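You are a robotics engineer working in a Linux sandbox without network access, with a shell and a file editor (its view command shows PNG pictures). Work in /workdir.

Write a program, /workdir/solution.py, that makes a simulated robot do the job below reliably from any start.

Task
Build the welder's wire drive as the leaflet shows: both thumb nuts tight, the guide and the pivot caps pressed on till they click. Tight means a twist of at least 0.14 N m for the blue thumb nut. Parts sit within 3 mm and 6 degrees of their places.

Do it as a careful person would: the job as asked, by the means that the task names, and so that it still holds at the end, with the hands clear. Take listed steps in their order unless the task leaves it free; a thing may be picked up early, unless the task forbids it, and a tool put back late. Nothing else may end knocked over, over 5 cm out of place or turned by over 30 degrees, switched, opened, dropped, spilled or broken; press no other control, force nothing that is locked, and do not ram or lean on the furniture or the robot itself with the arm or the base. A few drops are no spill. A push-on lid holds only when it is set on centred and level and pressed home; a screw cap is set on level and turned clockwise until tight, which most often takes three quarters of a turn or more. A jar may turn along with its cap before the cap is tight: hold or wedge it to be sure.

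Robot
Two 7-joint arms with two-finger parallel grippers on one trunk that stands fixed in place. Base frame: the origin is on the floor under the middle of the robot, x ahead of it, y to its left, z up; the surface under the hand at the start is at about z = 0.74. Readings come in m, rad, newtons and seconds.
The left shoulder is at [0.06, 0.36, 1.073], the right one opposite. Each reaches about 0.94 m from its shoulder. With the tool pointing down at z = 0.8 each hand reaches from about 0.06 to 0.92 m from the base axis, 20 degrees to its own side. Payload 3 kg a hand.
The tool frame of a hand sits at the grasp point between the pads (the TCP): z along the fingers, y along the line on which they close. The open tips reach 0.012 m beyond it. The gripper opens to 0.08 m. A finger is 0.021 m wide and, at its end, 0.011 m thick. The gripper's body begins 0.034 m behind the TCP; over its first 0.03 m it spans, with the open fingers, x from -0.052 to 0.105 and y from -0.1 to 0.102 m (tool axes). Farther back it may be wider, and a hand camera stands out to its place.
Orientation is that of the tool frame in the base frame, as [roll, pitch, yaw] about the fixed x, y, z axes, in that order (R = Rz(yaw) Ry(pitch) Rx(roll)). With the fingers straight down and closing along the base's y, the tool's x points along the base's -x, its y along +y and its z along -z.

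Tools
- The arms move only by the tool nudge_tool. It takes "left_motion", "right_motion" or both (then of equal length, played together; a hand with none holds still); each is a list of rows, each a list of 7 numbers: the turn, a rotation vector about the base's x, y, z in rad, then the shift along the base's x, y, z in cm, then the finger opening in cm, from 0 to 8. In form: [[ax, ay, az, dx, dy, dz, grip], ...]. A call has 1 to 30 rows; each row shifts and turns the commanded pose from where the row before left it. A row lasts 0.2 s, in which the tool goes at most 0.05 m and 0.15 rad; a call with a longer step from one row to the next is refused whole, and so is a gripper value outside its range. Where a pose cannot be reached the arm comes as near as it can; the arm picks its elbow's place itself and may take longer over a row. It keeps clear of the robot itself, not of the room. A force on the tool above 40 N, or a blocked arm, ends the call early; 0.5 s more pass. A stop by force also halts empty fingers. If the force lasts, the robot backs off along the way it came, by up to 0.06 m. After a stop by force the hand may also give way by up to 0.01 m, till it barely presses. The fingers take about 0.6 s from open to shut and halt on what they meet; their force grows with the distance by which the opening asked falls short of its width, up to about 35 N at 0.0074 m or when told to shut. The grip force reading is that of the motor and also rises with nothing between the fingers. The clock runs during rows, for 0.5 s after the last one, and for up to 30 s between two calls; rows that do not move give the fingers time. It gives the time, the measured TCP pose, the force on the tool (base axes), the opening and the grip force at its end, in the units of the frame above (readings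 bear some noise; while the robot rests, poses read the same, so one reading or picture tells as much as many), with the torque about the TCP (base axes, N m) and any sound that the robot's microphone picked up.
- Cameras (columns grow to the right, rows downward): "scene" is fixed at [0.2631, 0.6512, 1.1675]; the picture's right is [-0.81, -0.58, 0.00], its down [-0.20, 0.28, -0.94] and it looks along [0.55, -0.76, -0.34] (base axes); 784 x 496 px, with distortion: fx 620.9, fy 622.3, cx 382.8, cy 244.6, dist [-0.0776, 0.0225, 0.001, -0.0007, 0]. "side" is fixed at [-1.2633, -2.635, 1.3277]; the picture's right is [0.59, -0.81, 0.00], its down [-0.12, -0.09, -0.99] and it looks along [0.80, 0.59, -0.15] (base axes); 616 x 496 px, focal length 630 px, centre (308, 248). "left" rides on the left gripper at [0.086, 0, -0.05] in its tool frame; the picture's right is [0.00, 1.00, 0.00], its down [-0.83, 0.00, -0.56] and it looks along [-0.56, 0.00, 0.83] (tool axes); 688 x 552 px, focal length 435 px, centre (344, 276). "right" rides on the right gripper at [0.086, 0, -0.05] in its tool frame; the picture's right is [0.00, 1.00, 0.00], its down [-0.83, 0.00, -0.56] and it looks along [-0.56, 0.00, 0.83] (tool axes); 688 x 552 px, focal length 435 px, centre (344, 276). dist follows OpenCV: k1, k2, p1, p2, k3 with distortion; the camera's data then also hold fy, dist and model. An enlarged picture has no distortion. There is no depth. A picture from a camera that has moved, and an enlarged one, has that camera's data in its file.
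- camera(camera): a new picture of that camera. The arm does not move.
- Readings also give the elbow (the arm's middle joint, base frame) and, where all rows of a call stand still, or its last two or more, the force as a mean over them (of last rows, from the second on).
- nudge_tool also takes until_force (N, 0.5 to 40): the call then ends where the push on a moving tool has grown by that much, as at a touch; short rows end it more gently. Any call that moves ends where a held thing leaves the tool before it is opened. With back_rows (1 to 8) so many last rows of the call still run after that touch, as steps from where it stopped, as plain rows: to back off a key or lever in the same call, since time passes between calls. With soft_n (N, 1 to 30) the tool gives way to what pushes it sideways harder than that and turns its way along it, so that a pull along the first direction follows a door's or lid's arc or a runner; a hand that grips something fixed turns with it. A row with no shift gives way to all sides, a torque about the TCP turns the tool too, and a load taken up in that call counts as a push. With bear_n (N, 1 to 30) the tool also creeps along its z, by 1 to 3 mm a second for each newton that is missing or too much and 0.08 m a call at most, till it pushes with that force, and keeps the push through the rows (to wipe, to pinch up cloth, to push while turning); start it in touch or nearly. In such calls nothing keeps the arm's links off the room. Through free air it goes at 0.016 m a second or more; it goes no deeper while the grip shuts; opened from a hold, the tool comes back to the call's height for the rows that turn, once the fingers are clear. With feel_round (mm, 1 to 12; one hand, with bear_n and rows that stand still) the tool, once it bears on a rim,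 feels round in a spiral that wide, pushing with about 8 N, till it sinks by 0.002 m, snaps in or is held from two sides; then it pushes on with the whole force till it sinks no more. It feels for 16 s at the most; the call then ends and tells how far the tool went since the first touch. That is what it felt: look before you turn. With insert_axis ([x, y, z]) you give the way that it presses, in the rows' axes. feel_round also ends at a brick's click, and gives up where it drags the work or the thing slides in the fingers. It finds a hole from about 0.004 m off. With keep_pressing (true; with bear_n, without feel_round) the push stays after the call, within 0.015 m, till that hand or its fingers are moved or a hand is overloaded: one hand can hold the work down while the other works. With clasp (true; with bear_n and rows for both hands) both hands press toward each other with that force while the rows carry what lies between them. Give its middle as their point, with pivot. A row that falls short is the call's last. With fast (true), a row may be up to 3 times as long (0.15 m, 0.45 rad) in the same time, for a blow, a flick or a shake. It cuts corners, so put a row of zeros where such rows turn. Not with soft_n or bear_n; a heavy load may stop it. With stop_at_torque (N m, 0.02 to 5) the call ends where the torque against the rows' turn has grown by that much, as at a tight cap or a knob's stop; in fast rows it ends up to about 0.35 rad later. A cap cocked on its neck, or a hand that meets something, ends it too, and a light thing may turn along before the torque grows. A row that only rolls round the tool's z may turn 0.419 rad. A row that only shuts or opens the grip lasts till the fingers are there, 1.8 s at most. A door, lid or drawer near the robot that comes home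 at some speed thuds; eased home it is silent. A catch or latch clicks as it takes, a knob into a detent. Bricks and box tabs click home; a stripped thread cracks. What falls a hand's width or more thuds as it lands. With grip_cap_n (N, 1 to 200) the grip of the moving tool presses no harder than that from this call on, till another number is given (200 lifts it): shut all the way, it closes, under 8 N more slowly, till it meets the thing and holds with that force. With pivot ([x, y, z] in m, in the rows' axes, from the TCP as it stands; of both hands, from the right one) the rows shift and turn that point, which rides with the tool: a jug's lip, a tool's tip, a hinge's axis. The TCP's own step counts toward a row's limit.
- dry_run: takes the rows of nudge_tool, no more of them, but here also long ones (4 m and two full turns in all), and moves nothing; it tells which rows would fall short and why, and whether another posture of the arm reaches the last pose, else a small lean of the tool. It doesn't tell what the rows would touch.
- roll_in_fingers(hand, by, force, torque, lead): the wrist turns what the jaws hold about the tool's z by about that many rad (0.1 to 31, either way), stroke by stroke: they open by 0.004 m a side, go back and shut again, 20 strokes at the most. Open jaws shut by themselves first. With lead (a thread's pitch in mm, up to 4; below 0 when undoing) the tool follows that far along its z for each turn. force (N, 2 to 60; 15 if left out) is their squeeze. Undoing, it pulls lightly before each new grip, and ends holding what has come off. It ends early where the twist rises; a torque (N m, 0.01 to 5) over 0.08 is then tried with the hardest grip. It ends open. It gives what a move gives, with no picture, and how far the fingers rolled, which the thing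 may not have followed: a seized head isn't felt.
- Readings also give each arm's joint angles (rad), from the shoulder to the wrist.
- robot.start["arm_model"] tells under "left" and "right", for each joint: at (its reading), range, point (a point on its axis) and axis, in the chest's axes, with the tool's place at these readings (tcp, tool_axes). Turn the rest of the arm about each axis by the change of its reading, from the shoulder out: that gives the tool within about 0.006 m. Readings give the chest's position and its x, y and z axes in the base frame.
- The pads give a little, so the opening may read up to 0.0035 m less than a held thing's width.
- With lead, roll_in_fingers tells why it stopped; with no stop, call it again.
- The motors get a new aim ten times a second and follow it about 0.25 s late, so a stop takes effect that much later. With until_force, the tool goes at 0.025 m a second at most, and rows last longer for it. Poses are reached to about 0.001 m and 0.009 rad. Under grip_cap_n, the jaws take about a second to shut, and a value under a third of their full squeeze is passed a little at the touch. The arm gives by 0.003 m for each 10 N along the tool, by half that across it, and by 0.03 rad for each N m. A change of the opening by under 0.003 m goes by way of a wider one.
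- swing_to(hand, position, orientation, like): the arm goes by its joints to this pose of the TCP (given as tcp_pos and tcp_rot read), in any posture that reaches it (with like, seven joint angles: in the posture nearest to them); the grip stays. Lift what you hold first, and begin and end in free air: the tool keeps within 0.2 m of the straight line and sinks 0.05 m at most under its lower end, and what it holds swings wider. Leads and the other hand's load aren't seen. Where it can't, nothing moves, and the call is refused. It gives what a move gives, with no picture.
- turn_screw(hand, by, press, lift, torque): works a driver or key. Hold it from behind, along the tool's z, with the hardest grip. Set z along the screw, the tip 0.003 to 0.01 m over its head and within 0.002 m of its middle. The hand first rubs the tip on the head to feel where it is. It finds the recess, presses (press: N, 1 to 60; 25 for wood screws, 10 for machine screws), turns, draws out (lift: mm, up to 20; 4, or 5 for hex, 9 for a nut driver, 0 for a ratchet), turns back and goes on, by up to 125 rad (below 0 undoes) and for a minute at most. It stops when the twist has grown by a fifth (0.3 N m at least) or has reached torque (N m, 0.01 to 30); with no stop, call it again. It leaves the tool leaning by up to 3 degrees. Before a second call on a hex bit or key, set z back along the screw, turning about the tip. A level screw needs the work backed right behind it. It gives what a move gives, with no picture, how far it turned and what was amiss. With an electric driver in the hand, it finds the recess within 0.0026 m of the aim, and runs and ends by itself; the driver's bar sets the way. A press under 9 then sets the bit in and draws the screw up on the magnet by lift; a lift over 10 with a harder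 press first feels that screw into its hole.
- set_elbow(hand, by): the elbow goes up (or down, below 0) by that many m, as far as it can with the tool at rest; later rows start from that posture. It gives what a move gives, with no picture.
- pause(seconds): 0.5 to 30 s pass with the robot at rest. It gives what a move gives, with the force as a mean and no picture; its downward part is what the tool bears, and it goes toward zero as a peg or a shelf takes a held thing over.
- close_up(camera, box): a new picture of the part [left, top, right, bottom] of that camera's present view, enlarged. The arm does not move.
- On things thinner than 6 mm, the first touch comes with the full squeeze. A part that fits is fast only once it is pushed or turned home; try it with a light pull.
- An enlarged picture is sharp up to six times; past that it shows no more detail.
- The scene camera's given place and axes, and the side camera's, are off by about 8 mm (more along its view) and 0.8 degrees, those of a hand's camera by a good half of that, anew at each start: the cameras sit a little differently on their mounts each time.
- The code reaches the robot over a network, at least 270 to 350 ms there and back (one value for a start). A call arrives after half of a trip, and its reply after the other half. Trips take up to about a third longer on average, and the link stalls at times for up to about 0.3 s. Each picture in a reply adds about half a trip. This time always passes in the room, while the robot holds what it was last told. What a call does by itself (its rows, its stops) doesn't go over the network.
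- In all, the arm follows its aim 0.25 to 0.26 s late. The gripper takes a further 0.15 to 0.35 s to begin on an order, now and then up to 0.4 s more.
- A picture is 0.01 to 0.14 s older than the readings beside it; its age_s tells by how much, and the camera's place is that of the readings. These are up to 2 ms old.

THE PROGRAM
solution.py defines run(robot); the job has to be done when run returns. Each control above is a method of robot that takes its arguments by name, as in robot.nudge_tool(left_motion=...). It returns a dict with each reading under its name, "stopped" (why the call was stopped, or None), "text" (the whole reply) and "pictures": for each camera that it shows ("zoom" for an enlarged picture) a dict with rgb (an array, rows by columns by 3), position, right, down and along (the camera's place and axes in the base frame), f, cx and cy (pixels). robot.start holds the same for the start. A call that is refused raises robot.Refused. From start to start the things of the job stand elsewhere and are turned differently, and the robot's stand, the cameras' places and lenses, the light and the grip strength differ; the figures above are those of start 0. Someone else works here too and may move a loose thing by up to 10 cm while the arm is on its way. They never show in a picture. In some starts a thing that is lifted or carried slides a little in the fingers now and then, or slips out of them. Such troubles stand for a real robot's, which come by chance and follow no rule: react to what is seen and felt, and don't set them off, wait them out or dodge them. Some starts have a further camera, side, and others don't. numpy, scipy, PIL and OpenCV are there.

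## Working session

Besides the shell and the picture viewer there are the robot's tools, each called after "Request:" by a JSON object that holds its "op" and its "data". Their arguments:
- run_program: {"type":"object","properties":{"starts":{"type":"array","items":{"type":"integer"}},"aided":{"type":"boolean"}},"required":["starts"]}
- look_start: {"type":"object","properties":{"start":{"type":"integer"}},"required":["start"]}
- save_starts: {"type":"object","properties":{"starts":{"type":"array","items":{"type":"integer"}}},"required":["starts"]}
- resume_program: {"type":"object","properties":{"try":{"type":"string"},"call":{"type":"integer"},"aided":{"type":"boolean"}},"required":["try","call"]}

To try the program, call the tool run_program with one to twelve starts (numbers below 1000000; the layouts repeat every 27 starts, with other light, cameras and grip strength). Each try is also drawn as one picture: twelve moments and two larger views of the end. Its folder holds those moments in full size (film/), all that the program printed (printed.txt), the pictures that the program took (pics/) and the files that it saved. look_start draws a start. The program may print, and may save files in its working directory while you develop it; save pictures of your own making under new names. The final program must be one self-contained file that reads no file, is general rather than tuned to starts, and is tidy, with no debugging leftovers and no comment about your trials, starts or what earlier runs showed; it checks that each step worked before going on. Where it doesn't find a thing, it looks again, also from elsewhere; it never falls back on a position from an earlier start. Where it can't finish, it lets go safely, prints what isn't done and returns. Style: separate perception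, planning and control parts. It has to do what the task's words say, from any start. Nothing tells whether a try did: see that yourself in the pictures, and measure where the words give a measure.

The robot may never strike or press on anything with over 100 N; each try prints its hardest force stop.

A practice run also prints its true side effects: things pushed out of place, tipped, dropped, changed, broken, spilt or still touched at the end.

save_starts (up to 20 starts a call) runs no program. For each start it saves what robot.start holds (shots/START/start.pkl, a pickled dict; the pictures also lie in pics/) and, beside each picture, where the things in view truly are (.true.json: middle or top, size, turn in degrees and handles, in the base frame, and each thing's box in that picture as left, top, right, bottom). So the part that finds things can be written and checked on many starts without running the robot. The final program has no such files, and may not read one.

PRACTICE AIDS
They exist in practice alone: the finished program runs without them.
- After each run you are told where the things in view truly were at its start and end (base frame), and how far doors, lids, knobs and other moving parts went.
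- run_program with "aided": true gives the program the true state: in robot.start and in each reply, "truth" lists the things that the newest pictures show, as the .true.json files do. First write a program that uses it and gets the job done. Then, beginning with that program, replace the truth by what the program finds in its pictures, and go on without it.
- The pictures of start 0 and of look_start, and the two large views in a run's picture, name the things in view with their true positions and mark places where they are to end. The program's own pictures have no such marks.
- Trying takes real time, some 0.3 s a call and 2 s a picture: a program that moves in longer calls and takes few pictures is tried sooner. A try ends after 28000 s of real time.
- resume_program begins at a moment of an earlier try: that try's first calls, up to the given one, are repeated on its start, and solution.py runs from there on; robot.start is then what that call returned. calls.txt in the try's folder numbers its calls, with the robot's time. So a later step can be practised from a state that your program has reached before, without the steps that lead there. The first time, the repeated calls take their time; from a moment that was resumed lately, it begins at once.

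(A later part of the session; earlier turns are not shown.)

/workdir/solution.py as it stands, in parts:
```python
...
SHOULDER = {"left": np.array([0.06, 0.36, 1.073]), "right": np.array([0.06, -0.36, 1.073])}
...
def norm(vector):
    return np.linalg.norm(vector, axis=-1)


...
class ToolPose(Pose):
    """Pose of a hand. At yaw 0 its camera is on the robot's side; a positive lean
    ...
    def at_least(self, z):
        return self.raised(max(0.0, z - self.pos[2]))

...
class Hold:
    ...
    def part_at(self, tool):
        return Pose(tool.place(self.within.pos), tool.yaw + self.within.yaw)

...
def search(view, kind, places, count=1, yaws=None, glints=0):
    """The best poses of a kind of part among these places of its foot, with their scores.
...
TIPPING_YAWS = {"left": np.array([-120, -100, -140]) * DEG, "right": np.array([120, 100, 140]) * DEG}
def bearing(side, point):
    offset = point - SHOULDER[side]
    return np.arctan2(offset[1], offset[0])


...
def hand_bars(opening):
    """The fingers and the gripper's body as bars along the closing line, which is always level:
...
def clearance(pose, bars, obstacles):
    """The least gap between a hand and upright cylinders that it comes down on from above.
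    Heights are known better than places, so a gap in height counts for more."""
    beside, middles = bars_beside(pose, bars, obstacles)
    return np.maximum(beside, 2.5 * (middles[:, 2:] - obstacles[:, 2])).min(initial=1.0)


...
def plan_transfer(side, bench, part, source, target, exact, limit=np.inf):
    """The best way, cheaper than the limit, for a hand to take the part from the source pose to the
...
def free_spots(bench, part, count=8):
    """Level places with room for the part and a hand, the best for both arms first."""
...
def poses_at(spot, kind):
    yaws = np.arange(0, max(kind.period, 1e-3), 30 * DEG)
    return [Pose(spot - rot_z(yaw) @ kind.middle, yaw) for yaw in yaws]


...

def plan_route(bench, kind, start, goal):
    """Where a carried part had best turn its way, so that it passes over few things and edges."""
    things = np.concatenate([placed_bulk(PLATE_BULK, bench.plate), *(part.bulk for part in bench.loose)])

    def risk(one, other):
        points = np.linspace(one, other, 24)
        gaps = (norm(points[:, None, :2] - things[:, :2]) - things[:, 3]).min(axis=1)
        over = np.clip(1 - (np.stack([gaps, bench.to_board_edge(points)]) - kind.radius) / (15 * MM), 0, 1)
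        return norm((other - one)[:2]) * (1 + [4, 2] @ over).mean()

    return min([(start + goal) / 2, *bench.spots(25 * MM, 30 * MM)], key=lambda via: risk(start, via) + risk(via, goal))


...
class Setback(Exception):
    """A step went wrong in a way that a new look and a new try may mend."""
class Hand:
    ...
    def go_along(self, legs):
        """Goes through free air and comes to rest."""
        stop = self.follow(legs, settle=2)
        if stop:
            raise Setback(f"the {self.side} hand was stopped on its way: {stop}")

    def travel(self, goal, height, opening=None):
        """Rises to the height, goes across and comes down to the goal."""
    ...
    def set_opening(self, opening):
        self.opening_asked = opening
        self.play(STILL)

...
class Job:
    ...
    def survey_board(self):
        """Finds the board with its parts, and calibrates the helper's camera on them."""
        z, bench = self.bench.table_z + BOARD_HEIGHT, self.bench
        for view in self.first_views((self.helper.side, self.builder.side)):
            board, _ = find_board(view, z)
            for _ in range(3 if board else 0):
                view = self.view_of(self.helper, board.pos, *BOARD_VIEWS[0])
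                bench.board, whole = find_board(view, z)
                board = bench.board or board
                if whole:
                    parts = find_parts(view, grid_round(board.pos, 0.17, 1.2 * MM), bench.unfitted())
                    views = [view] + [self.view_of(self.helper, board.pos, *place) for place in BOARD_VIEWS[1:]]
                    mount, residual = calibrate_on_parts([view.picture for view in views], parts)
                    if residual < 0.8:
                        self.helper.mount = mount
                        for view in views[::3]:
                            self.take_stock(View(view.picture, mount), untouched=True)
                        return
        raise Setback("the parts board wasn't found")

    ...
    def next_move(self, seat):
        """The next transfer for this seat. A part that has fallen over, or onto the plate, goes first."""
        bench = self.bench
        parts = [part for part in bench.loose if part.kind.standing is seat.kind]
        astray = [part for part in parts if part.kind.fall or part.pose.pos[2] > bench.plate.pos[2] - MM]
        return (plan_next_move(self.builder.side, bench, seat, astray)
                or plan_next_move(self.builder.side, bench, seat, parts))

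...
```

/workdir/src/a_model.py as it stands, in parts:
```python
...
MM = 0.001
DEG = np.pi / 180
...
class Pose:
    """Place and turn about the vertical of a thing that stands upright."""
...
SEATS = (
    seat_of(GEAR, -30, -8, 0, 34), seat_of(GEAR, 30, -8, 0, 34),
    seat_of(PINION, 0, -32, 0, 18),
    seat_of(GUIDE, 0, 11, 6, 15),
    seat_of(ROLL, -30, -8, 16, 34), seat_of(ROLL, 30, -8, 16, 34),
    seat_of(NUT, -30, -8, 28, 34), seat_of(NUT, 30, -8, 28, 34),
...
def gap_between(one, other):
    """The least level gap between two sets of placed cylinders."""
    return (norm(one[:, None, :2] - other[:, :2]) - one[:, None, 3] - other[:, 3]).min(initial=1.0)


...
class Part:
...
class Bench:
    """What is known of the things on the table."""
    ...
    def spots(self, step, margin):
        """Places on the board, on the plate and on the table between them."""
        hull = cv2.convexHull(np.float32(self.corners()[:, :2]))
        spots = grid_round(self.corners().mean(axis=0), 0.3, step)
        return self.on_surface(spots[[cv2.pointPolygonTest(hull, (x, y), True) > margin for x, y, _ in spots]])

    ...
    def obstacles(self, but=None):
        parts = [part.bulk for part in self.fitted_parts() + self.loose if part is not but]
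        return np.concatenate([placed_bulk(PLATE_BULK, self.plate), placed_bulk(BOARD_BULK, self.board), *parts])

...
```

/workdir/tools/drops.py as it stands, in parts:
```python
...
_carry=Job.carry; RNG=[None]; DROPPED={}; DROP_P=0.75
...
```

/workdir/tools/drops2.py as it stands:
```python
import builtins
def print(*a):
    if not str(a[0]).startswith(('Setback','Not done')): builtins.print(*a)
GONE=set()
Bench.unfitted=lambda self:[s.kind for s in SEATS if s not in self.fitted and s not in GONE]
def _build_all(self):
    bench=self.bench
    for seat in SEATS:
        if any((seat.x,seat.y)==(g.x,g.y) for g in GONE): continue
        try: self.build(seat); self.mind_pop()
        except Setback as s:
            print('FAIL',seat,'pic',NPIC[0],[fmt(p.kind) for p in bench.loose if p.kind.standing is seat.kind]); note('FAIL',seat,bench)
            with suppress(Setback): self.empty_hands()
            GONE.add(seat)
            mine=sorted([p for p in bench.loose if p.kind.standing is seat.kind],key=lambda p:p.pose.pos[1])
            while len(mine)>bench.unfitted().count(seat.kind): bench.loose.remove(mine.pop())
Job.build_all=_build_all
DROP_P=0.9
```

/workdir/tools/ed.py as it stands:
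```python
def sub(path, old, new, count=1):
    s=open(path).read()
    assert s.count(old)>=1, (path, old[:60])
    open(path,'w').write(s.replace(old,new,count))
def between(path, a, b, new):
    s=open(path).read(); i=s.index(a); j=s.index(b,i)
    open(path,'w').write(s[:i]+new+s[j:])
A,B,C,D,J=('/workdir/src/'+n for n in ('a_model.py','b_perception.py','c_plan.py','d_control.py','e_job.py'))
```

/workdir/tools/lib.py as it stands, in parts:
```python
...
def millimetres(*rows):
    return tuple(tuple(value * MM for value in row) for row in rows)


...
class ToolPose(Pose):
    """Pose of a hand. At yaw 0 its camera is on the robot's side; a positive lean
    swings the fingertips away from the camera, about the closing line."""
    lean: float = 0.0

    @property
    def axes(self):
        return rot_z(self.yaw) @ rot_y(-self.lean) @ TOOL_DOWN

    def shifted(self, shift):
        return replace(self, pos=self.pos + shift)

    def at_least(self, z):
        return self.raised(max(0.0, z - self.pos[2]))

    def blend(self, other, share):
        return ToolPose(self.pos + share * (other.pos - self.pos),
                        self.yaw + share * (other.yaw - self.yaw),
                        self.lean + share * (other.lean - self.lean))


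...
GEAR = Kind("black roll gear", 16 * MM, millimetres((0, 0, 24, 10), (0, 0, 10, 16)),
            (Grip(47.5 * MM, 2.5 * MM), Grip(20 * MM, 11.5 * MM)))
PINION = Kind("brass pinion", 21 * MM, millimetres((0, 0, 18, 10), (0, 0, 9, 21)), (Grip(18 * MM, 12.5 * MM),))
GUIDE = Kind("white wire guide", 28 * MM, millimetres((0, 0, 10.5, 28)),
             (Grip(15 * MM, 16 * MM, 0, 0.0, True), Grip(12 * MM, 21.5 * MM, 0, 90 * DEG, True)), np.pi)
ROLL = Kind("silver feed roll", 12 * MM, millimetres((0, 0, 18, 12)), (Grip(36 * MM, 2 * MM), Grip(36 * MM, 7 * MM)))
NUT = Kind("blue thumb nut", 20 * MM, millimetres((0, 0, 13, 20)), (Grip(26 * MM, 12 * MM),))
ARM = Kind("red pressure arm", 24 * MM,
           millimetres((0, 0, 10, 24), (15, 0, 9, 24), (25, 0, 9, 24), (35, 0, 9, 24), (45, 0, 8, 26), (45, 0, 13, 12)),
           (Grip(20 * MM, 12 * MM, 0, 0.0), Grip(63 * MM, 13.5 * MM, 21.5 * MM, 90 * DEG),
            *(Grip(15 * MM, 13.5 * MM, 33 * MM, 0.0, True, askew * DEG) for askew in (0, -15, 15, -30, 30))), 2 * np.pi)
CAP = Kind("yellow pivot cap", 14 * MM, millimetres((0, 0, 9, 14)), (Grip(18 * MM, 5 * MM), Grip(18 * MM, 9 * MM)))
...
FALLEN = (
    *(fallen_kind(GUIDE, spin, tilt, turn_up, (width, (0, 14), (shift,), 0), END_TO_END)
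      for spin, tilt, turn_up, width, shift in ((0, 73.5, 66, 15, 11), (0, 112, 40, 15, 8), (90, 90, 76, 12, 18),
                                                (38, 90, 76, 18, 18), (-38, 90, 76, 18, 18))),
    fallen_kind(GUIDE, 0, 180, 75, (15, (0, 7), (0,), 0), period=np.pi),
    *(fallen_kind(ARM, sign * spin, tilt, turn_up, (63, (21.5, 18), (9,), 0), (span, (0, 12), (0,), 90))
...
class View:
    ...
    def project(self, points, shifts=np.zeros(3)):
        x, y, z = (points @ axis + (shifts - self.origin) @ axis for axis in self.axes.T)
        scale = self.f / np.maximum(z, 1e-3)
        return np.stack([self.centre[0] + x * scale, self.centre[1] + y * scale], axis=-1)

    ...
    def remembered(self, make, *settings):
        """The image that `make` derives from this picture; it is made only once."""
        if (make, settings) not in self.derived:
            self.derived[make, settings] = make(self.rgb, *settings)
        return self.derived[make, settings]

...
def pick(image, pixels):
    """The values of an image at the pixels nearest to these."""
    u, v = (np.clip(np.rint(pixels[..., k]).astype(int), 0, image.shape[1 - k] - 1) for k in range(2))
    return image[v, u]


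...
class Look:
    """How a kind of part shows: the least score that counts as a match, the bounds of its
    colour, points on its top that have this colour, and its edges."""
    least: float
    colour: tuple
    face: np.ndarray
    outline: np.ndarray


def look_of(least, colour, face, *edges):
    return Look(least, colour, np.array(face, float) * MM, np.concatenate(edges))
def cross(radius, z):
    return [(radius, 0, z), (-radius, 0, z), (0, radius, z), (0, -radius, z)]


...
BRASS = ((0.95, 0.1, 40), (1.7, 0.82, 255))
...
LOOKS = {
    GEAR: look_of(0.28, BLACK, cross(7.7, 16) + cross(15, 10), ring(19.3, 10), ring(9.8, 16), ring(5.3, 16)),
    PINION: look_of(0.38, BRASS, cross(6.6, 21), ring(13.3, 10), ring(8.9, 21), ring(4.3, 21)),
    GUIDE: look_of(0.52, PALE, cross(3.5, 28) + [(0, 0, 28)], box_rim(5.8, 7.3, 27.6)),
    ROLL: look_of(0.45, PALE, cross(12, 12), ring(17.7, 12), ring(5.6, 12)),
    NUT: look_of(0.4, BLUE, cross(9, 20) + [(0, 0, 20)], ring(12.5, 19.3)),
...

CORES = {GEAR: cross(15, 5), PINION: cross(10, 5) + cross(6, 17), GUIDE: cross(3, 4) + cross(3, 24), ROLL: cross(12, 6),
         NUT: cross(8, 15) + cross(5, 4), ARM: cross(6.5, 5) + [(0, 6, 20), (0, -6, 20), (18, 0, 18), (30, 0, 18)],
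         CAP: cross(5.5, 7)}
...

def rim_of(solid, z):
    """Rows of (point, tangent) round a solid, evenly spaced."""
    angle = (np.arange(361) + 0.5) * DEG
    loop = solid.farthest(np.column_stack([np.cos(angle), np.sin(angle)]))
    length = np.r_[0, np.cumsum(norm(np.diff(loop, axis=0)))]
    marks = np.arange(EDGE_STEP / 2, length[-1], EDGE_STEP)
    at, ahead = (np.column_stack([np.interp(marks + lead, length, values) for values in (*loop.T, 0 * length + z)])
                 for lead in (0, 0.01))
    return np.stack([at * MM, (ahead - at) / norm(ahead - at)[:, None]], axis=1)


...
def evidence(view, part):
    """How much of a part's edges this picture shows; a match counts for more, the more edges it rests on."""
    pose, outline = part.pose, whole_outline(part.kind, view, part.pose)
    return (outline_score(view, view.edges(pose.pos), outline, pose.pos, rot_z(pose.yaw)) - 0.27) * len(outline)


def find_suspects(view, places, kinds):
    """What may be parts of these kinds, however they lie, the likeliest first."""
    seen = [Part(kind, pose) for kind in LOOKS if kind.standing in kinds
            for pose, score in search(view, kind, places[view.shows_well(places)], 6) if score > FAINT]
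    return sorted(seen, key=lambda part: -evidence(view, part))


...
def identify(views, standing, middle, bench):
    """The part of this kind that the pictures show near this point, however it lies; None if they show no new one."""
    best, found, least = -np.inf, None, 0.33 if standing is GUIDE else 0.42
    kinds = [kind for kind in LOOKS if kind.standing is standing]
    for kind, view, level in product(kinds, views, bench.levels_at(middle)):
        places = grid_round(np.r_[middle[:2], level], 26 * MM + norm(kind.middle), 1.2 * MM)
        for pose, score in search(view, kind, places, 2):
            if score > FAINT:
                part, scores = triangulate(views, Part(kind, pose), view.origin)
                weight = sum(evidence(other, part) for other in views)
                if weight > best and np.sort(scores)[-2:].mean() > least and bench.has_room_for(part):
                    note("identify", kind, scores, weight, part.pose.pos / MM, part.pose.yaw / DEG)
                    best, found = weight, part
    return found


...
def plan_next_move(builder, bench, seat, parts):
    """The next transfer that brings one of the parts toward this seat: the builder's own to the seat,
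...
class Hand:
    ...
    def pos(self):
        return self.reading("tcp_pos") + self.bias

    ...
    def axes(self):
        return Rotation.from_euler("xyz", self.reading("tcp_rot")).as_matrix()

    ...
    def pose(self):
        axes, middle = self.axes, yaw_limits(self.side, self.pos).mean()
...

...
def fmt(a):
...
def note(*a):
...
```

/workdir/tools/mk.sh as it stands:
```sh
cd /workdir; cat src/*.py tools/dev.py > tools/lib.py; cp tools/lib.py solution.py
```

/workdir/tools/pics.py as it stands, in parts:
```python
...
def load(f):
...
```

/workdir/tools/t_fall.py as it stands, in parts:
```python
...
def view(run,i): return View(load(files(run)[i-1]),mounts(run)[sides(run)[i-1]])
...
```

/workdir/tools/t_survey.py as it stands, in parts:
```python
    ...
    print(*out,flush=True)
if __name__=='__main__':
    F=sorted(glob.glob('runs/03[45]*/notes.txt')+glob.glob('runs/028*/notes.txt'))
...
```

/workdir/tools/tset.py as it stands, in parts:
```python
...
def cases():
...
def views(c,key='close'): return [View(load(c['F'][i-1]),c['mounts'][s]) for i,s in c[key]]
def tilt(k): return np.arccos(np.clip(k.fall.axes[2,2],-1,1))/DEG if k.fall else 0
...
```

View /workdir/v/a.png

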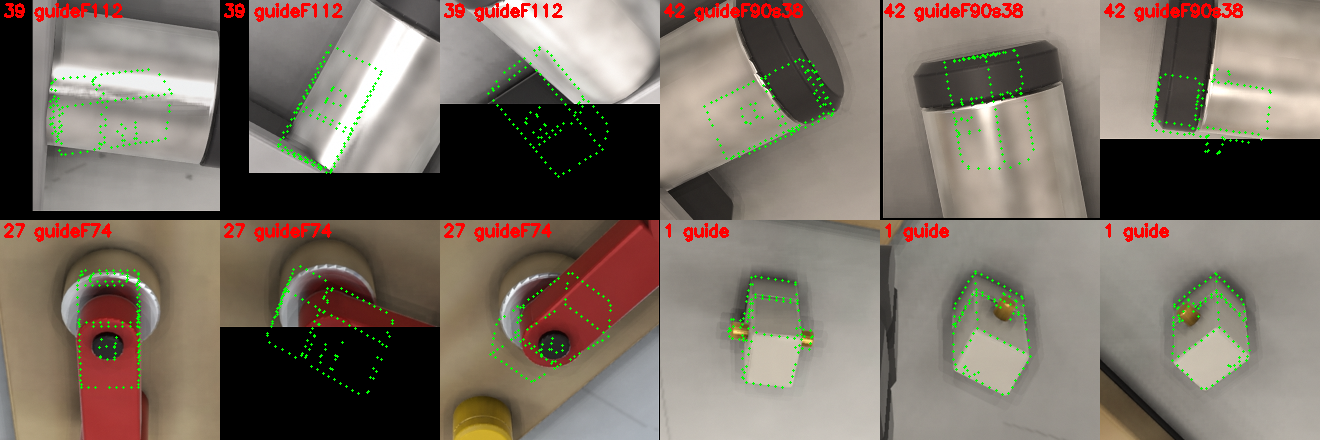

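```bash
cd /workdir && python3 - <<'EOF'
import sys; sys.path.insert(0,'tools')
from ed import *
sub(A,'''    @property
    def upside_down(self):
        return self.axes[2, 2] < -0.99
''','''    @property
    def upside_down(self):
        return self.axes[2, 2] < -0.99

    def place(self, local):
        return self.foot + np.asarray(local) @ self.axes.T
''')
between(B,'CORES = {','def rim_of(','''CORES = {  # points within each part that have its colour from all sides
    GEAR: cross(15, 5), PINION: cross(10, 5) + cross(6, 17), GUIDE: cross(3, 4) + cross(3, 24), ROLL: cross(12, 6),
    NUT: cross(8, 15) + cross(5, 4), ARM: cross(6.5, 5) + [(0, 6, 20), (0, -6, 20), (18, 0, 18), (30, 0, 18)],
    CAP: cross(5.5, 7)}
TUBE_ENDS = np.array(millimetres((9, 0, 16), (-9, 0, 16)))
LOOKS |= {kind: Look(0.3, LOOKS[kind.standing].colour, kind.fall.place(millimetres(*CORES[kind.standing])))
          for kind in FALLEN}


''')
sub(B,'''    outline: np.ndarray


def look_of''','''    outline: np.ndarray | None = None


def look_of''')
sub(B,'''def find_suspects(''','''def shows_colours(view, part):
    """Whether a part's colour shows where it should, and on a guide also the brass of its tube."""
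    def share(colour, points):
        return pick(view.remembered(colour_mask, colour), view.project(part.pose.place(points))).mean()

    kind = part.kind
    has_tube = kind.standing is not GUIDE or share(BRASS, kind.fall.place(TUBE_ENDS) if kind.fall else TUBE_ENDS) > 0
    return has_tube and share(LOOKS[kind].colour, LOOKS[kind].face) > 0.5


def find_suspects(''')
sub(B,'''    return sorted(seen, key=lambda part: -evidence(view, part))''','''    return sorted(seen, key=lambda part: (not shows_colours(view, part), -evidence(view, part)))''')
sub(B,'''                weight = sum(evidence(other, part) for other in views)
''','''                scores *= [shows_colours(other, part) for other in views]
                weight = sum(evidence(other, part) for other in views)
''')
EOF
cat src/*.py tools/dev.py > tools/lib.py; cd tools; export OMP_NUM_THREADS=1; time python3 t_old.py guide; time python3 t_id.py
```

```text
54
guide guide | 0:0.85>0.46 1:0.78>0.40 2:0.84>0.48 3:0.82>0.50 5:0.82>0.51 6:0.82>0.49 9:0.77>0.44 20:0.83>0.45 29:0.82>0.53 38:0.83>0.50 46:0.83>0.48
guide guideF180 | 41:0.54>0.59
guide None | 8:0.29 11:0.33 12:0.20 13:0.29 14:0.33 15:0.23 16:0.24 17:0.33 18:0.27 19:0.35 23:0.33 25:0.44 31:0.18 32:0.17 33:0.31 36:0.20 37:0.35 39:0.47 42:0.42 44:0.21 48:0.27 49:0.38 50:0.32 51:0.30 53:0.47
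guideF0 guideF74 | 40:0.76>0.64
guideF0 None | 7:0.29 21:0.39 22:0.21 47:0.07
guideF1 None | 24:0.35 26:0.37 27:0.16 30:0.22 35:0.31 43:0.40 52:0.15
guideF2 guideF90s90 | 4:0.65>0.58 28:0.65>0.59 45:0.65>0.57
guideF2 None | 10:0.16 34:0.22
arm 0.63 0.63 0.66
armF112s-93 0.54
armF112s93 0.52
armF155 0.48
armF180s90 0.69 0.70 0.65 0.65
armF90s-86 0.57 0.46 0.54
cap 0.82 0.82 0.77 0.74 0.81 0.82 0.80 0.80
capF180 0.81 0.85 0.83 0.78 0.81
capF90 0.72 0.76 0.74 0.76
gear 0.49 0.60 0.56 0.53 0.52 0.51 0.57 0.57 0.53 0.53 0.64
gearF180 0.46 0.48 0.50 0.50 0.46 0.45 0.54
gearF27 0.49 0.52
gearF57 0.46 0.62
gearF90 0.56
guide 0.41 0.38 0.45
guideF90s38 0.60 0.53
guideF90s90 0.50 0.56 0.64
nut 0.69 0.72 0.73 0.69 0.61 0.73 0.71
nutF180 0.72 0.66 0.68 0.73 0.71 0.67
nutF65 0.60 0.58 0.66 0.69 0.57
nutF77 0.56
nutF90 0.58 0.62
pinion 0.61 0.62 0.56 0.67 0.62 0.62 0.63 0.70
pinionF129 0.61
roll 0.81 0.72 0.72 0.77 0.67 0.80 0.74 0.70 0.65 0.68 0.67 0.73 0.76 0.68 0.77
rollF57 0.64 0.64
rollF90 0.59 0.52
110 2.8382760438052093 12.674919843673706
real	1m22.652s
user	2m33.354s
sys	0m0.658s

real	2m39.086s
user	5m11.879s
sys	0m0.603s
```

```bash
cd /workdir/tools; export OMP_NUM_THREADS=1; time python3 t_survey.py; cat > t_plan.py <<'EOF'
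from tset import *
from multiprocessing import Pool
K=list(LOOKS)
import json
def benches():
    out=[]
    for f in sorted(glob.glob('shots/*/start.pkl'))[:0]: pass
    return out
C=cases()
def one(a):
    k,seed=a; kind=FALLEN[k]; rng=np.random.default_rng(seed*100+k); c=C[rng.integers(len(C))]; bench=Bench(c['bench'].plate,c['bench'].board)
    seat=[s for s in SEATS if s.kind is kind.standing][0]; bench.fitted=list(SEATS[:SEATS.index(seat)])
    def put(kd,onboard):
        for _ in range(300):
            S=bench.spots(10*MM,0.01); p=S[rng.integers(len(S))]
            if onboard and abs(p[2]-bench.board.pos[2])>MM: continue
            part=Part(kd,Pose(p,rng.uniform(0,6.28))); ob=bench.obstacles(); ob=ob[ob[:,2]>p[2]+MM]
            if gap_between(part.bulk,ob)>(0.02 if onboard else 0.002): bench.loose.append(part); return part
    for s in SEATS[SEATS.index(seat)+1:]: put(s.kind,True)
    part=put(kind,False); t=time.time(); side='left' if bench.plate.pos[1]>0 else 'right'
    plan=plan_next_move(side,bench,seat,[part]); w={740:'t',760:'b',786:'p'}.get(round(part.pose.pos[2]*500)*2,'?')
    if not plan: return f'{w}:NONE({time.time()-t:.0f}s)'
    return f"{w}:{'S' if plan.target else 'T%d>%d'%(round(plan.pick.lean/DEG),round(plan.place.lean/DEG))}/{plan.cost:.1f}({time.time()-t:.0f}s)"
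if __name__=='__main__':
    with Pool(2) as P:
        for k,kind in enumerate(FALLEN):
            if kind.fall.turn_up or tilt(kind)>50 or 18<tilt(kind)<28: print(fmt(kind),*P.map(one,[(k,s) for s in range(6)],1),flush=True)
EOF
timeout 400 python3 t_plan.py
```

```text
028_start317 12 [] 1s 12 [] 1s
028_start318 12 [] 1s 12 [] 1s
028_start319 12 [] 1s 12 [] 1s
028_start320 12 [('arm', 44)] 1s 12 [] 1s
028_start321 12 [] 1s 12 [] 1s
028_start322 12 [] 1s 12 [] 1s
028_start323 12 [] 1s 12 [] 1s
028_start324 12 [] 1s 12 [] 1s
028_start325 12 [] 1s 12 [] 1s
028_start326 12 [] 1s 12 [] 1s
028_start328 12 [] 1s 12 [] 1s
028_start327 12 [] 1s 12 [] 1s
034_start329 12 [('arm', 45)] 1s 12 [('arm', 45)] 1s
034_start330 12 [] 1s 12 [] 1s
034_start331 12 [] 1s 12 [] 1s
034_start332 12 [] 1s 12 [('guide', 4)] 1s
034_start333 12 [] 1s 12 [] 1s
034_start334 12 [] 1s 12 [] 1s
034_start335 12 [] 1s 12 [] 1s
034_start336 12 [] 1s 12 [] 1s
034_start337 12 [] 1s 12 [] 1s
034_start338 12 [('arm', 45)] 1s 12 [] 1s
034_start339 12 [] 1s 12 [] 1s
034_start340 12 [] 1s 12 [] 1s
035_start341 12 [] 1s 12 [] 1s
035_start342 12 [] 1s 12 [] 1s
035_start343 12 [] 1s 11 [] 1s
035_start344 12 [] 1s 12 [] 1s
035_start345 12 [] 1s 12 [] 1s
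035_start346 12 [] 1s 12 [] 1s
035_start347 12 [('arm', 44)] 1s 12 [] 1s
035_start348 12 [] 1s 12 [] 1s
035_start349 12 [] 1s 12 [] 1s
035_start350 12 [] 1s 12 [] 1s
035_start351 12 [] 1s 12 [] 1s
035_start352 12 [] 1s 12 [] 1s
guideF74 b:T30>-36/2.0(0s) p:S/6.7(2s) t:NONE(4s) p:S/2.4(1s) b:T20>-46/3.5(0s) b:T30>-36/2.0(0s)
guideF112 b:T10>-30/1.0(0s) t:S/2.1(2s) t:NONE(7s) b:S/0.0(1s) b:S/3.4(3s) b:T10>-30/0.7(0s)
guideF90s90 p:S/1.9(0s) b:NONE(2s) t:T30>-46/2.8(0s) t:NONE(2s) t:NONE(3s) p:T20>-56/5.3(1s)
guideF90s38 b:T20>-56/3.3(0s) t:S/5.9(1s) t:NONE(2s) b:T30>-46/2.8(0s) b:T20>-56/4.0(0s) t:NONE(2s)
guideF90s-38 b:T30>-46/2.9(0s) t:S/2.0(1s) t:S/2.1(1s) b:T30>-46/3.4(0s) b:NONE(3s) t:S/0.3(0s)
guideF180 t:T20>-55/4.9(1s) t:T20>-55/4.7(1s) b:T30>-45/4.5(1s) b:T30>-45/4.3(0s) t:NONE(7s) t:T30>-45/4.0(0s)
armF90s-86 b:T30>-36/1.9(0s) b:T30>-36/2.0(0s) b:S/5.0(1s) t:NONE(3s) p:NONE(2s) b:T30>-36/2.1(0s)
armF112s-93 b:S/0.4(0s) b:T0>-35/0.1(0s) b:T0>-35/0.2(0s) b:T0>-35/0.0(0s) t:T0>-35/0.0(0s) b:T0>-35/0.9(0s)
armF90s86 b:S/1.1(1s) b:T30>-36/2.1(0s) b:T30>-36/2.0(0s) b:T30>-36/1.9(0s) b:T30>-36/2.0(0s) t:T30>-36/2.1(0s)
armF112s93 b:T0>-35/1.2(0s) t:T0>-35/0.1(0s) p:S/2.1(1s) p:T0>-35/0.1(0s) p:T0>-35/0.2(0s) t:T0>-35/0.1(0s)
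armF180s90 b:T30>-45/3.2(0s) b:T30>-45/3.2(0s) b:T30>-45/3.2(0s) b:T30>-45/3.1(0s) p:S/3.4(4s) b:T30>-45/3.3(0s)
armF19 b:T0>0/0.0(0s) t:NONE(4s) b:T0>0/0.1(0s) b:T0>0/0.0(0s) t:S/5.8(2s) b:T0>0/0.1(0s)
armF25 b:T0>0/0.0(0s) p:S/5.1(2s) b:T0>0/0.0(0s) t:T0>0/0.0(0s) b:T0>0/0.2(0s) b:T0>0/0.0(0s)
armF155 p:NONE(4s) b:T0>0/0.2(0s) t:T20>20/3.7(1s) b:T0>0/0.0(0s) p:T0>0/0.5(0s) b:NONE(3s)
armF19s180 b:T0>0/0.6(0s) p:T0>0/0.1(0s) t:T0>0/0.6(0s) b:T0>0/0.0(0s) t:T0>0/1.1(0s) b:T20>20/2.7(1s)
armF25s180 b:T10>10/0.9(0s) t:T0>0/0.7(0s) b:T0>0/0.4(0s) b:T0>0/0.0(0s) t:T0>0/0.0(0s) t:T-10>-10/1.2(0s)
armF155s180 t:T0>0/2.3(1s) b:T0>0/0.0(0s) b:T0>0/0.7(0s) b:T0>0/0.0(0s) p:T0>0/0.2(0s) t:T0>0/0.1(0s)
gearF27 b:NONE(5s) t:T10>10/0.8(0s) p:T0>0/1.0(0s) t:T0>0/2.0(1s) b:NONE(7s) b:NONE(4s)
gearF57 t:NONE(5s) t:NONE(5s) b:T0>0/2.6(1s) b:T0>0/0.0(0s) t:T-30>-30/2.5(1s) t:S/0.6(1s)
pinionF27 b:T0>0/0.1(0s) t:NONE(7s) t:T0>0/0.1(0s) t:T0>0/0.0(0s) b:NONE(5s) t:S/2.2(1s)
pinionF57 b:T0>0/0.0(0s) t:T0>0/0.0(0s) b:NONE(5s) p:T-10>-10/0.8(0s) b:S/5.7(2s) t:T0>0/0.5(0s)
rollF27 b:T0>0/0.0(0s) t:T0>0/0.2(0s) b:T0>0/0.0(0s) b:NONE(6s) t:NONE(9s) b:T-30>-30/2.6(1s)
rollF57 b:T0>0/0.2(0s) t:NONE(4s) b:T0>0/0.0(0s) b:T0>0/0.1(0s) p:T0>0/1.3(0s) b:T0>0/0.1(0s)
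gearF90 t:T20>-35/1.6(0s) t:S/1.9(1s) b:T20>-35/1.3(0s) b:T20>-35/1.7(1s) b:S/6.0(2s) b:T30>-25/1.9(1s)
gearF180 t:S/0.0(0s) b:T30>-58/5.3(0s) t:S/0.1(1s) t:S/1.0(1s) b:T30>-58/5.6(1s) b:T30>-58/4.6(1s)
pinionF90 t:S/3.0(1s) p:S/0.2(1s) t:T20>-40/2.7(1s) b:T20>-40/3.5(1s) b:NONE(4s) b:S/3.0(1s)
pinionF129 t:S/5.3(2s) t:S/1.1(1s) t:T30>-50/3.3(0s) b:NONE(4s) p:T20>-60/4.2(0s) t:NONE(7s)
pinionF180 t:T30>-40/2.9(0s) t:T20>-50/3.0(0s) t:T30>-40/2.0(0s) t:T30>-40/2.0(0s) b:T30>-40/1.9(0s) p:T30>-40/1.9(0s)
rollF90 t:T20>-35/1.3(0s) b:T20>-35/1.4(0s) t:T0>-55/2.7(1s) b:NONE(6s) b:NONE(6s) b:T20>-35/1.5(0s)
nutF65 t:S/4.8(2s) b:S/3.1(1s) b:T10>-40/0.7(0s) t:T10>-40/0.9(0s) b:T10>-40/0.8(0s) t:T10>-40/0.7(0s)
nutF77 b:S/1.5(1s) b:T20>-40/1.5(0s) b:NONE(4s) t:NONE(4s) p:NONE(5s) t:T20>-40/1.4(0s)
nutF90 b:T30>-42/2.3(0s) b:T30>-42/2.3(0s) t:S/1.4(1s) b:T30>-42/2.3(0s) t:NONE(4s) b:S/5.7(1s)
nutF180 t:T30>-42/2.2(0s) b:T30>-42/2.1(0s) b:T30>-42/2.2(0s) b:T30>-42/2.1(0s) b:T30>-42/2.8(0s) t:T20>-52/3.7(0s)
capF90 t:S/0.2(2s) b:S/0.1(2s) t:T30>-35/2.5(1s) b:T30>-35/2.7(1s) b:T30>-35/2.6(1s) b:T30>-35/2.6(1s)
capF180 p:T20>-50/4.2(3s) b:T30>-40/3.2(2s) b:T30>-40/3.3(2s) b:T30>-40/3.4(1s) t:T30>-40/3.4(1s) b:T30>-40/3.4(0s)
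real	0m29.565s
user	0m56.728s
sys	0m0.679s
```

```bash
cd /workdir && python3 - <<'EOF'
import sys; sys.path.insert(0,'tools')
from ed import *
sub(J,'for view in views[::3]:','for view in (views[-1], views[0]):')
sub(C,'def plan_route(','''def plan_clearing(bench, parts):
    """A transfer that takes a close neighbour of these parts out of their way; or None."""
    pairs = [(gap_between(part.bulk, other.bulk), part, other) for part, other in product(parts, bench.loose)]
    for gap, part, other in sorted(pairs, key=lambda pair: pair[0]):
        if other is not part and gap < 40 * MM:
            spots = [spot for spot in free_spots(bench, other) if norm(spot - part.centre) > 0.1]
            plans = [plan_transfer(side, bench, other, other.pose, pose, False)
                     for side, spot in product(SHOULDER, spots[:3]) for pose in poses_at(spot, other.kind)]
            if any(plans):
                return min(filter(None, plans), key=lambda plan: plan.cost)
    return None


def plan_route(''')
sub(J,'''                or plan_next_move(self.builder.side, bench, seat, parts))''','''                or plan_next_move(self.builder.side, bench, seat, parts) or plan_clearing(bench, parts))''')
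EOF
cat > tools/drops3.py <<'EOF'
# dev only: each part is tumbled once at a free spot before it is fitted
def _tumbling_carry(self,hand,goal):
    if RNG[0] is None: RNG[0]=np.random.default_rng(int(self.bench.plate.pos[0]*1e6))
    rng=RNG[0]; bench=self.bench; key=len(bench.fitted)+100*len(GONE); hold=hand.hold
    if key in DROPPED or hold.kind.fall: return _carry(self,hand,goal)
    DROPPED[key]=1
    if rng.random()>TUMBLE_P.get(hold.kind,0.9): return _carry(self,hand,goal)
    spots=free_spots(bench,Part(hold.kind,hold.part_at(hand.pose))); s=hand.side
    spots=[p for p in spots if norm((p-SHOULDER[s])[:2])<0.78] or spots
    p=spots[rng.integers(min(3,len(spots)))]
    over=ToolPose(np.r_[p[:2],0.89],bearing(s,p)+TIPPING_YAWS[s][0],hand.pose.lean)
    hand.travel(over,0.89); lean=rng.uniform(-60,-45)*DEG
    pose=replace(over,lean=lean); z=p[2]+rng.uniform(0.05,0.085)
    while clearance(replace(pose,pos=np.r_[p[:2],z]),hand_bars(0.06),bench.obstacles())<0.01: z+=0.005
    hand.go_along([(pose,0.02),(replace(pose,pos=np.r_[p[:2],z]),0.02)])
    hand.set_opening(min(0.08,hold.grip.opening+0.01)); hand.hold=None
    hand.travel(hand.pose.at_least(0.9),0.9)
    note('DROPTEST',hold.kind,p/MM,'pic',NPIC[0])
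    raise Setback('let fall')
Job.carry=_tumbling_carry
TUMBLE_P={ROLL:0.4,GEAR:0.7}
EOF
cat > tools/g.py <<'EOF'
import sys,glob,re
for f in sorted(glob.glob(f'/workdir/runs/{sys.argv[1]}_start*/notes.txt')):
    print('==',f.split('/')[-2]); s=None; pic=0
    for l in open(f):
        w=l.split()
        if l.startswith('pic '): pic=w[1]
        if l.startswith('DROPTEST'):
            if s: print(s)
            s=f' {w[1]} p{pic}:'
        elif s is None: continue
        elif l.startswith('EXAMINED'): k=l.split(' is ')[1].split()[0]; s+=' x' if k=='None' else f' [{k}]'
        elif l.startswith('PLAN'):
            m=re.search(r'\] (\w+F\S+)',l)
            s+=' NOPLAN' if w[2]=='None' else ' F' if 'seat True' in l else ' T' if re.search(r'F\S+ -?[0-9.]+$',l.strip()) else ' S'
        elif l.startswith('SETBACK') and 'let fall' not in l: s+=' <'+('moved' if "isn't where" in l else 'left' if 'held thing' in l else '_'.join(w[-3:]))+f' p{pic}>'
        elif l.startswith('FAIL'): s+=' FAIL'
    if s: print(s)
EOF
sh tools/mk.sh && cat tools/drops.py tools/drops2.py tools/drops3.py >> solution.py && cd tools && sed -i 's/    if not plan: return f/    if not plan and (plan:=plan_clearing(bench,[part])): return f"{w}:CLEAR({time.time()-t:.0f}s)"\n    if not plan: return f/' t_plan.py && OMP_NUM_THREADS=1 timeout 300 python3 t_plan.py | grep -o '[a-z]:\(NONE\|CLEAR\)([0-9]*s)' | tr '\n' ' '
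```

```text
t:NONE(4s) t:NONE(7s) b:CLEAR(4s) t:NONE(2s) t:NONE(3s) t:NONE(2s) t:NONE(2s) b:CLEAR(3s) t:NONE(7s) t:NONE(3s) p:NONE(2s) t:NONE(4s) p:NONE(4s) b:CLEAR(4s) b:CLEAR(5s) b:CLEAR(8s) b:CLEAR(4s) t:NONE(5s) t:CLEAR(6s) t:NONE(7s) b:CLEAR(5s) b:CLEAR(6s) b:CLEAR(5s) t:NONE(9s) t:NONE(4s) b:CLEAR(4s) b:CLEAR(5s) t:NONE(8s) b:CLEAR(6s) b:CLEAR(6s) b:CLEAR(4s) t:NONE(4s) p:NONE(5s) t:NONE(4s) 
```

Request:
{"op": "run_program", "data": {"starts": [301,302,303,304]}}

```text
start 301: the program ran to its end; ended at 2941 s after 1180 calls; force stops 0; side effects: none; picture: runs/040_start301/film.png
truly, at the start (base frame, m): drive plate middle [0.688, 0.294, 0.787], turned -170.0 degrees; brass pinion middle [0.673, -0.015, 0.77], turned 150.0 degrees; black roll gear middle [0.686, 0.042, 0.768], turned -104.0 degrees; silver feed roll middle [0.639, -0.127, 0.766], turned -104.0 degrees; red pressure arm middle [0.855, -0.01, 0.773], turned -104.0 degrees; black roll gear middle [0.764, 0.022, 0.768], turned -104.0 degrees; silver feed roll middle [0.759, -0.146, 0.766], turned -8.0 degrees; red pressure arm middle [0.829, -0.116, 0.773], turned -104.0 degrees; blue thumb nut middle [0.718, -0.059, 0.77], turned -104.0 degrees; yellow pivot cap middle [0.823, -0.198, 0.767], turned 172.0 degrees; blue thumb nut middle [0.696, -0.095, 0.77], turned -15.0 degrees; yellow pivot cap middle [0.756, -0.031, 0.767], turned 159.0 degrees; white wire guide middle [0.804, -0.029, 0.774], turned -104.0 degrees; drive parts board middle [0.748, -0.061, 0.75], turned -104.0 degrees
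truly, at the end (base frame, m): drive plate middle [0.687, 0.294, 0.787], turned -170.0 degrees; brass pinion middle [0.677, 0.354, 0.796], turned 8.0 degrees; black roll gear middle [0.711, 0.336, 0.794], turned 86.0 degrees; silver feed roll middle [0.711, 0.336, 0.808], turned -104.0 degrees; red pressure arm middle [0.698, -0.042, 0.787], turned 22.0 degrees; black roll gear middle [0.652, 0.326, 0.794], turned 85.0 degrees; silver feed roll middle [0.652, 0.326, 0.808], turned 145.0 degrees; red pressure arm middle [0.702, -0.036, 0.772], turned 137.0 degrees; blue thumb nut middle [0.652, 0.325, 0.824], turned -155.0 degrees; yellow pivot cap middle [0.823, -0.198, 0.767], turned 172.0 degrees; blue thumb nut middle [0.711, 0.336, 0.824], turned -78.0 degrees; yellow pivot cap middle [0.756, -0.031, 0.767], turned 159.0 degrees; white wire guide middle [0.684, 0.312, 0.806], turned -170.0 degrees
FAIL red pressure arm at (-75, 24) mm on the plate pic 293 ['arm']
FAIL red pressure arm at (75, 24) mm on the plate pic 455 []

start 302: the program ran to its end; ended at 1873 s after 792 calls; force stops 0; side effects: none; picture: runs/040_start302/film.png
truly, at the start (base frame, m): drive plate middle [0.709, 0.244, 0.787], turned -88.0 degrees; brass pinion middle [0.649, -0.067, 0.77], turned 103.0 degrees; black roll gear middle [0.706, 0.039, 0.768], turned -119.0 degrees; silver feed roll middle [0.618, -0.112, 0.766], turned -119.0 degrees; red pressure arm middle [0.857, -0.054, 0.773], turned -119.0 degrees; black roll gear middle [0.776, 0.001, 0.768], turned -119.0 degrees; silver feed roll middle [0.679, -0.146, 0.766], turned -119.0 degrees; red pressure arm middle [0.804, -0.15, 0.773], turned -119.0 degrees; blue thumb nut middle [0.683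, -0.015, 0.77], turned -70.0 degrees; yellow pivot cap middle [0.752, -0.142, 0.767], turned -119.0 degrees; blue thumb nut middle [0.712, -0.108, 0.77], turned -141.0 degrees; yellow pivot cap middle [0.716, -0.061, 0.767], turned 48.0 degrees; white wire guide middle [0.835, -0.003, 0.774], turned 2.0 degrees; drive parts board middle [0.74, -0.076, 0.75], turned -119.0 degrees
truly, at the end (base frame, m): drive plate middle [0.707, 0.244, 0.787], turned -88.0 degrees; brass pinion middle [0.646, 0.241, 0.796], turned 39.0 degrees; black roll gear middle [0.669, 0.272, 0.794], turned 139.0 degrees; silver feed roll middle [0.669, 0.272, 0.808], turned -119.0 degrees; red pressure arm middle [0.705, 0.193, 0.815], turned 90.0 degrees; black roll gear middle [0.671, 0.212, 0.794], turned -152.0 degrees; silver feed roll middle [0.671, 0.212, 0.808], turned -119.0 degrees; red pressure arm middle [0.7, 0.294, 0.815], turned -88.0 degrees; blue thumb nut middle [0.669, 0.272, 0.824], turned 87.0 degrees; yellow pivot cap middle [0.705, 0.169, 0.833], turned 125.0 degrees; blue thumb nut middle [0.671, 0.212, 0.824], turned 81.0 degrees; yellow pivot cap middle [0.7, 0.318, 0.833], turned 133.0 degrees; white wire guide middle [0.689, 0.243, 0.806], turned 92.0 degrees

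start 303: the program ran to its end; ended at 1786 s after 721 calls; force stops 0; side effects: none; picture: runs/040_start303/film.png
truly, at the start (base frame, m): drive plate middle [0.785, 0.165, 0.787], turned -154.0 degrees; brass pinion middle [0.627, -0.205, 0.77], turned 5.0 degrees; black roll gear middle [0.623, -0.089, 0.768], turned 155.0 degrees; silver feed roll middle [0.667, -0.267, 0.766], turned 103.0 degrees; red pressure arm middle [0.812, -0.053, 0.773], turned 14.0 degrees; black roll gear middle [0.72, -0.113, 0.768], turned 177.0 degrees; silver feed roll middle [0.719, -0.264, 0.766], turned -83.0 degrees; red pressure arm middle [0.844, -0.234, 0.773], turned 110.0 degrees; blue thumb nut middle [0.793, -0.258, 0.77], turned 100.0 degrees; yellow pivot cap middle [0.711, -0.203, 0.767], turned -112.0 degrees; blue thumb nut middle [0.756, -0.173, 0.77], turned -83.0 degrees; yellow pivot cap middle [0.796, -0.173, 0.767], turned -81.0 degrees; white wire guide middle [0.772, -0.1, 0.774], turned 44.0 degrees; drive parts board middle [0.728, -0.172, 0.75], turned -83.0 degrees
truly, at the end (base frame, m): drive plate middle [0.772, 0.167, 0.787], turned -155.0 degrees; brass pinion middle [0.747, 0.223, 0.796], turned -170.0 degrees; black roll gear middle [0.784, 0.213, 0.794], turned -7.0 degrees; silver feed roll middle [0.784, 0.214, 0.808], turned 102.0 degrees; red pressure arm middle [0.816, 0.193, 0.815], turned -155.0 degrees; black roll gear middle [0.729, 0.188, 0.794], turned 12.0 degrees; silver feed roll middle [0.73, 0.189, 0.808], turned 38.0 degrees; red pressure arm middle [0.724, 0.151, 0.815], turned 25.0 degrees; blue thumb nut middle [0.729, 0.189, 0.824], turned 99.0 degrees; yellow pivot cap middle [0.838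, 0.203, 0.833], turned -110.0 degrees; blue thumb nut middle [0.784, 0.214, 0.824], turned 4.0 degrees; yellow pivot cap middle [0.702, 0.141, 0.833], turned 38.0 degrees; white wire guide middle [0.764, 0.184, 0.806], turned -155.0 degrees; drive parts board middle [0.728, -0.172, 0.75], turned -83.0 degrees

start 304: the program ran to its end; ended at 1553 s after 660 calls; force stops 0; side effects: none; picture: runs/040_start304/film.png
truly, at the start (base frame, m): drive plate middle [0.759, 0.238, 0.787], turned 63.0 degrees; brass pinion middle [0.647, -0.113, 0.77], turned 151.0 degrees; black roll gear middle [0.669, -0.046, 0.768], turned -105.0 degrees; silver feed roll middle [0.604, -0.229, 0.766], turned 5.0 degrees; red pressure arm middle [0.837, -0.101, 0.773], turned -105.0 degrees; black roll gear middle [0.746, -0.067, 0.768], turned -105.0 degrees; silver feed roll middle [0.686, -0.232, 0.766], turned -105.0 degrees; red pressure arm middle [0.809, -0.207, 0.773], turned -105.0 degrees; blue thumb nut middle [0.706, -0.13, 0.77], turned 40.0 degrees; yellow pivot cap middle [0.74, -0.177, 0.767], turned 28.0 degrees; blue thumb nut middle [0.767, -0.132, 0.77], turned 126.0 degrees; yellow pivot cap middle [0.732, -0.266, 0.767], turned 123.0 degrees; white wire guide middle [0.667, -0.176, 0.774], turned -29.0 degrees; drive parts board middle [0.729, -0.15, 0.75], turned -105.0 degrees
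truly, at the end (base frame, m): drive plate middle [0.758, 0.238, 0.787], turned 63.0 degrees; brass pinion middle [0.813, 0.21, 0.796], turned 28.0 degrees; black roll gear middle [0.778, 0.194, 0.794], turned 81.0 degrees; silver feed roll middle [0.778, 0.194, 0.808], turned 5.0 degrees; red pressure arm middle [0.785, 0.281, 0.815], turned -119.0 degrees; black roll gear middle [0.805, 0.248, 0.794], turned 133.0 degrees; silver feed roll middle [0.805, 0.248, 0.808], turned -105.0 degrees; red pressure arm middle [0.74, 0.19, 0.815], turned 63.0 degrees; blue thumb nut middle [0.778, 0.194, 0.824], turned 114.0 degrees; yellow pivot cap middle [0.797, 0.303, 0.833], turned -39.0 degrees; blue thumb nut middle [0.805, 0.248, 0.824], turned 7.0 degrees; yellow pivot cap middle [0.729, 0.169, 0.833], turned -116.0 degrees; white wire guide middle [0.775, 0.23, 0.806], turned 64.0 degrees; drive parts board middle [0.729, -0.15, 0.75], turned -105.0 degrees
```

```bash
cd /workdir && python3 tools/g.py 040
```

```text
== 040_start301
 gear p13: [gear] x x F F <moved p32> x [gear] F <left p42> x [gear] F <left p52> [gearF17] x NOPLAN x [gearF37] T [gear] F F
 pinion p82: [pinion] x x F S
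 guide p103: x x x [guideF90s90] T [guide] x F F S
 roll p142: [roll] x F F
 nut p159: x [nutF180] T x x [nutF65] T [nut] x F F S
 arm p204: [armF90s86] T <wasn't_gripped_well p209> x [armF90s86] T <wasn't_gripped_well p217> x x [armF90s86] T <wasn't_gripped_well p228> x [armF90s86] T <wasn't_gripped_well p236> x [armF90s86] T <wasn't_gripped_well p244> [armF90s86] T <wasn't_gripped_well p249> [armF90s86] T <wasn't_gripped_well p254> [armF90s86] T <wasn't_gripped_well p259> x x [armF90s86] S <moved p270> [arm] x S S T <wasn't_gripped_well p285> x [armF90s86] T <moved p293> FAIL F
 arm p296: x x x x x x x x x x x NOPLAN x x x x x x x x x x x x NOPLAN x x x x x x x x x x x x NOPLAN FAIL
== 040_start302
 gear p16: [gear] x F F <moved p32> [gear] F F
 pinion p47: [pinion] F S
 guide p62: [guideF90s90] x T [guide] F F F F
 nut p100: [nutF65] T [nut] x F F
 nut p123: [nutF90] T <moved p128> x [nutF90] T [nut] x F S
 arm p154: [arm] x F S <moved p169> [arm] S
 arm p176: [armF90s86] T <wasn't_gripped_well p181> x [armF90s86] T <moved p189> [armF90s86] T <moved p194> [armF90s86] T [arm] F F
 cap p214: [capF90] T [capF180] T [capF90] T [cap] [cap] F S <wasn't_gripped_well p248> [cap] S
 cap p255: [capF90] T [cap] F
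== 040_start303
 gear p15: x [gear] x F F
 gear p35: [gear] x F F
 pinion p52: [pinion] F S
 guide p67: x [guideF90s38] T [guide] F S F S
 roll p102: [roll] x F S
 nut p119: x [nutF65] T [nut] x F S
 nut p146: [nutF180] T x x [nutF65] T <moved p163> [nutF65] x T [nut] x x F S
 arm p192: [arm] x F S
 arm p209: [arm] F S F S
 cap p234: [cap] F
== 040_start304
 gear p13: [gear] F F <left p27> x [gear] F F <moved p44> [pinion] F
 pinion p51: [pinion] F F
 guide p65: [guideF90s90] T [guide] F S F S F S
 nut p107: [nutF65] x T [nut] F S F S
 arm p141: [arm] F S <left p156> [arm] S F <left p167> [arm] x F S
 cap p184: [cap] F S
 cap p198: [capF90] T [cap] F
```

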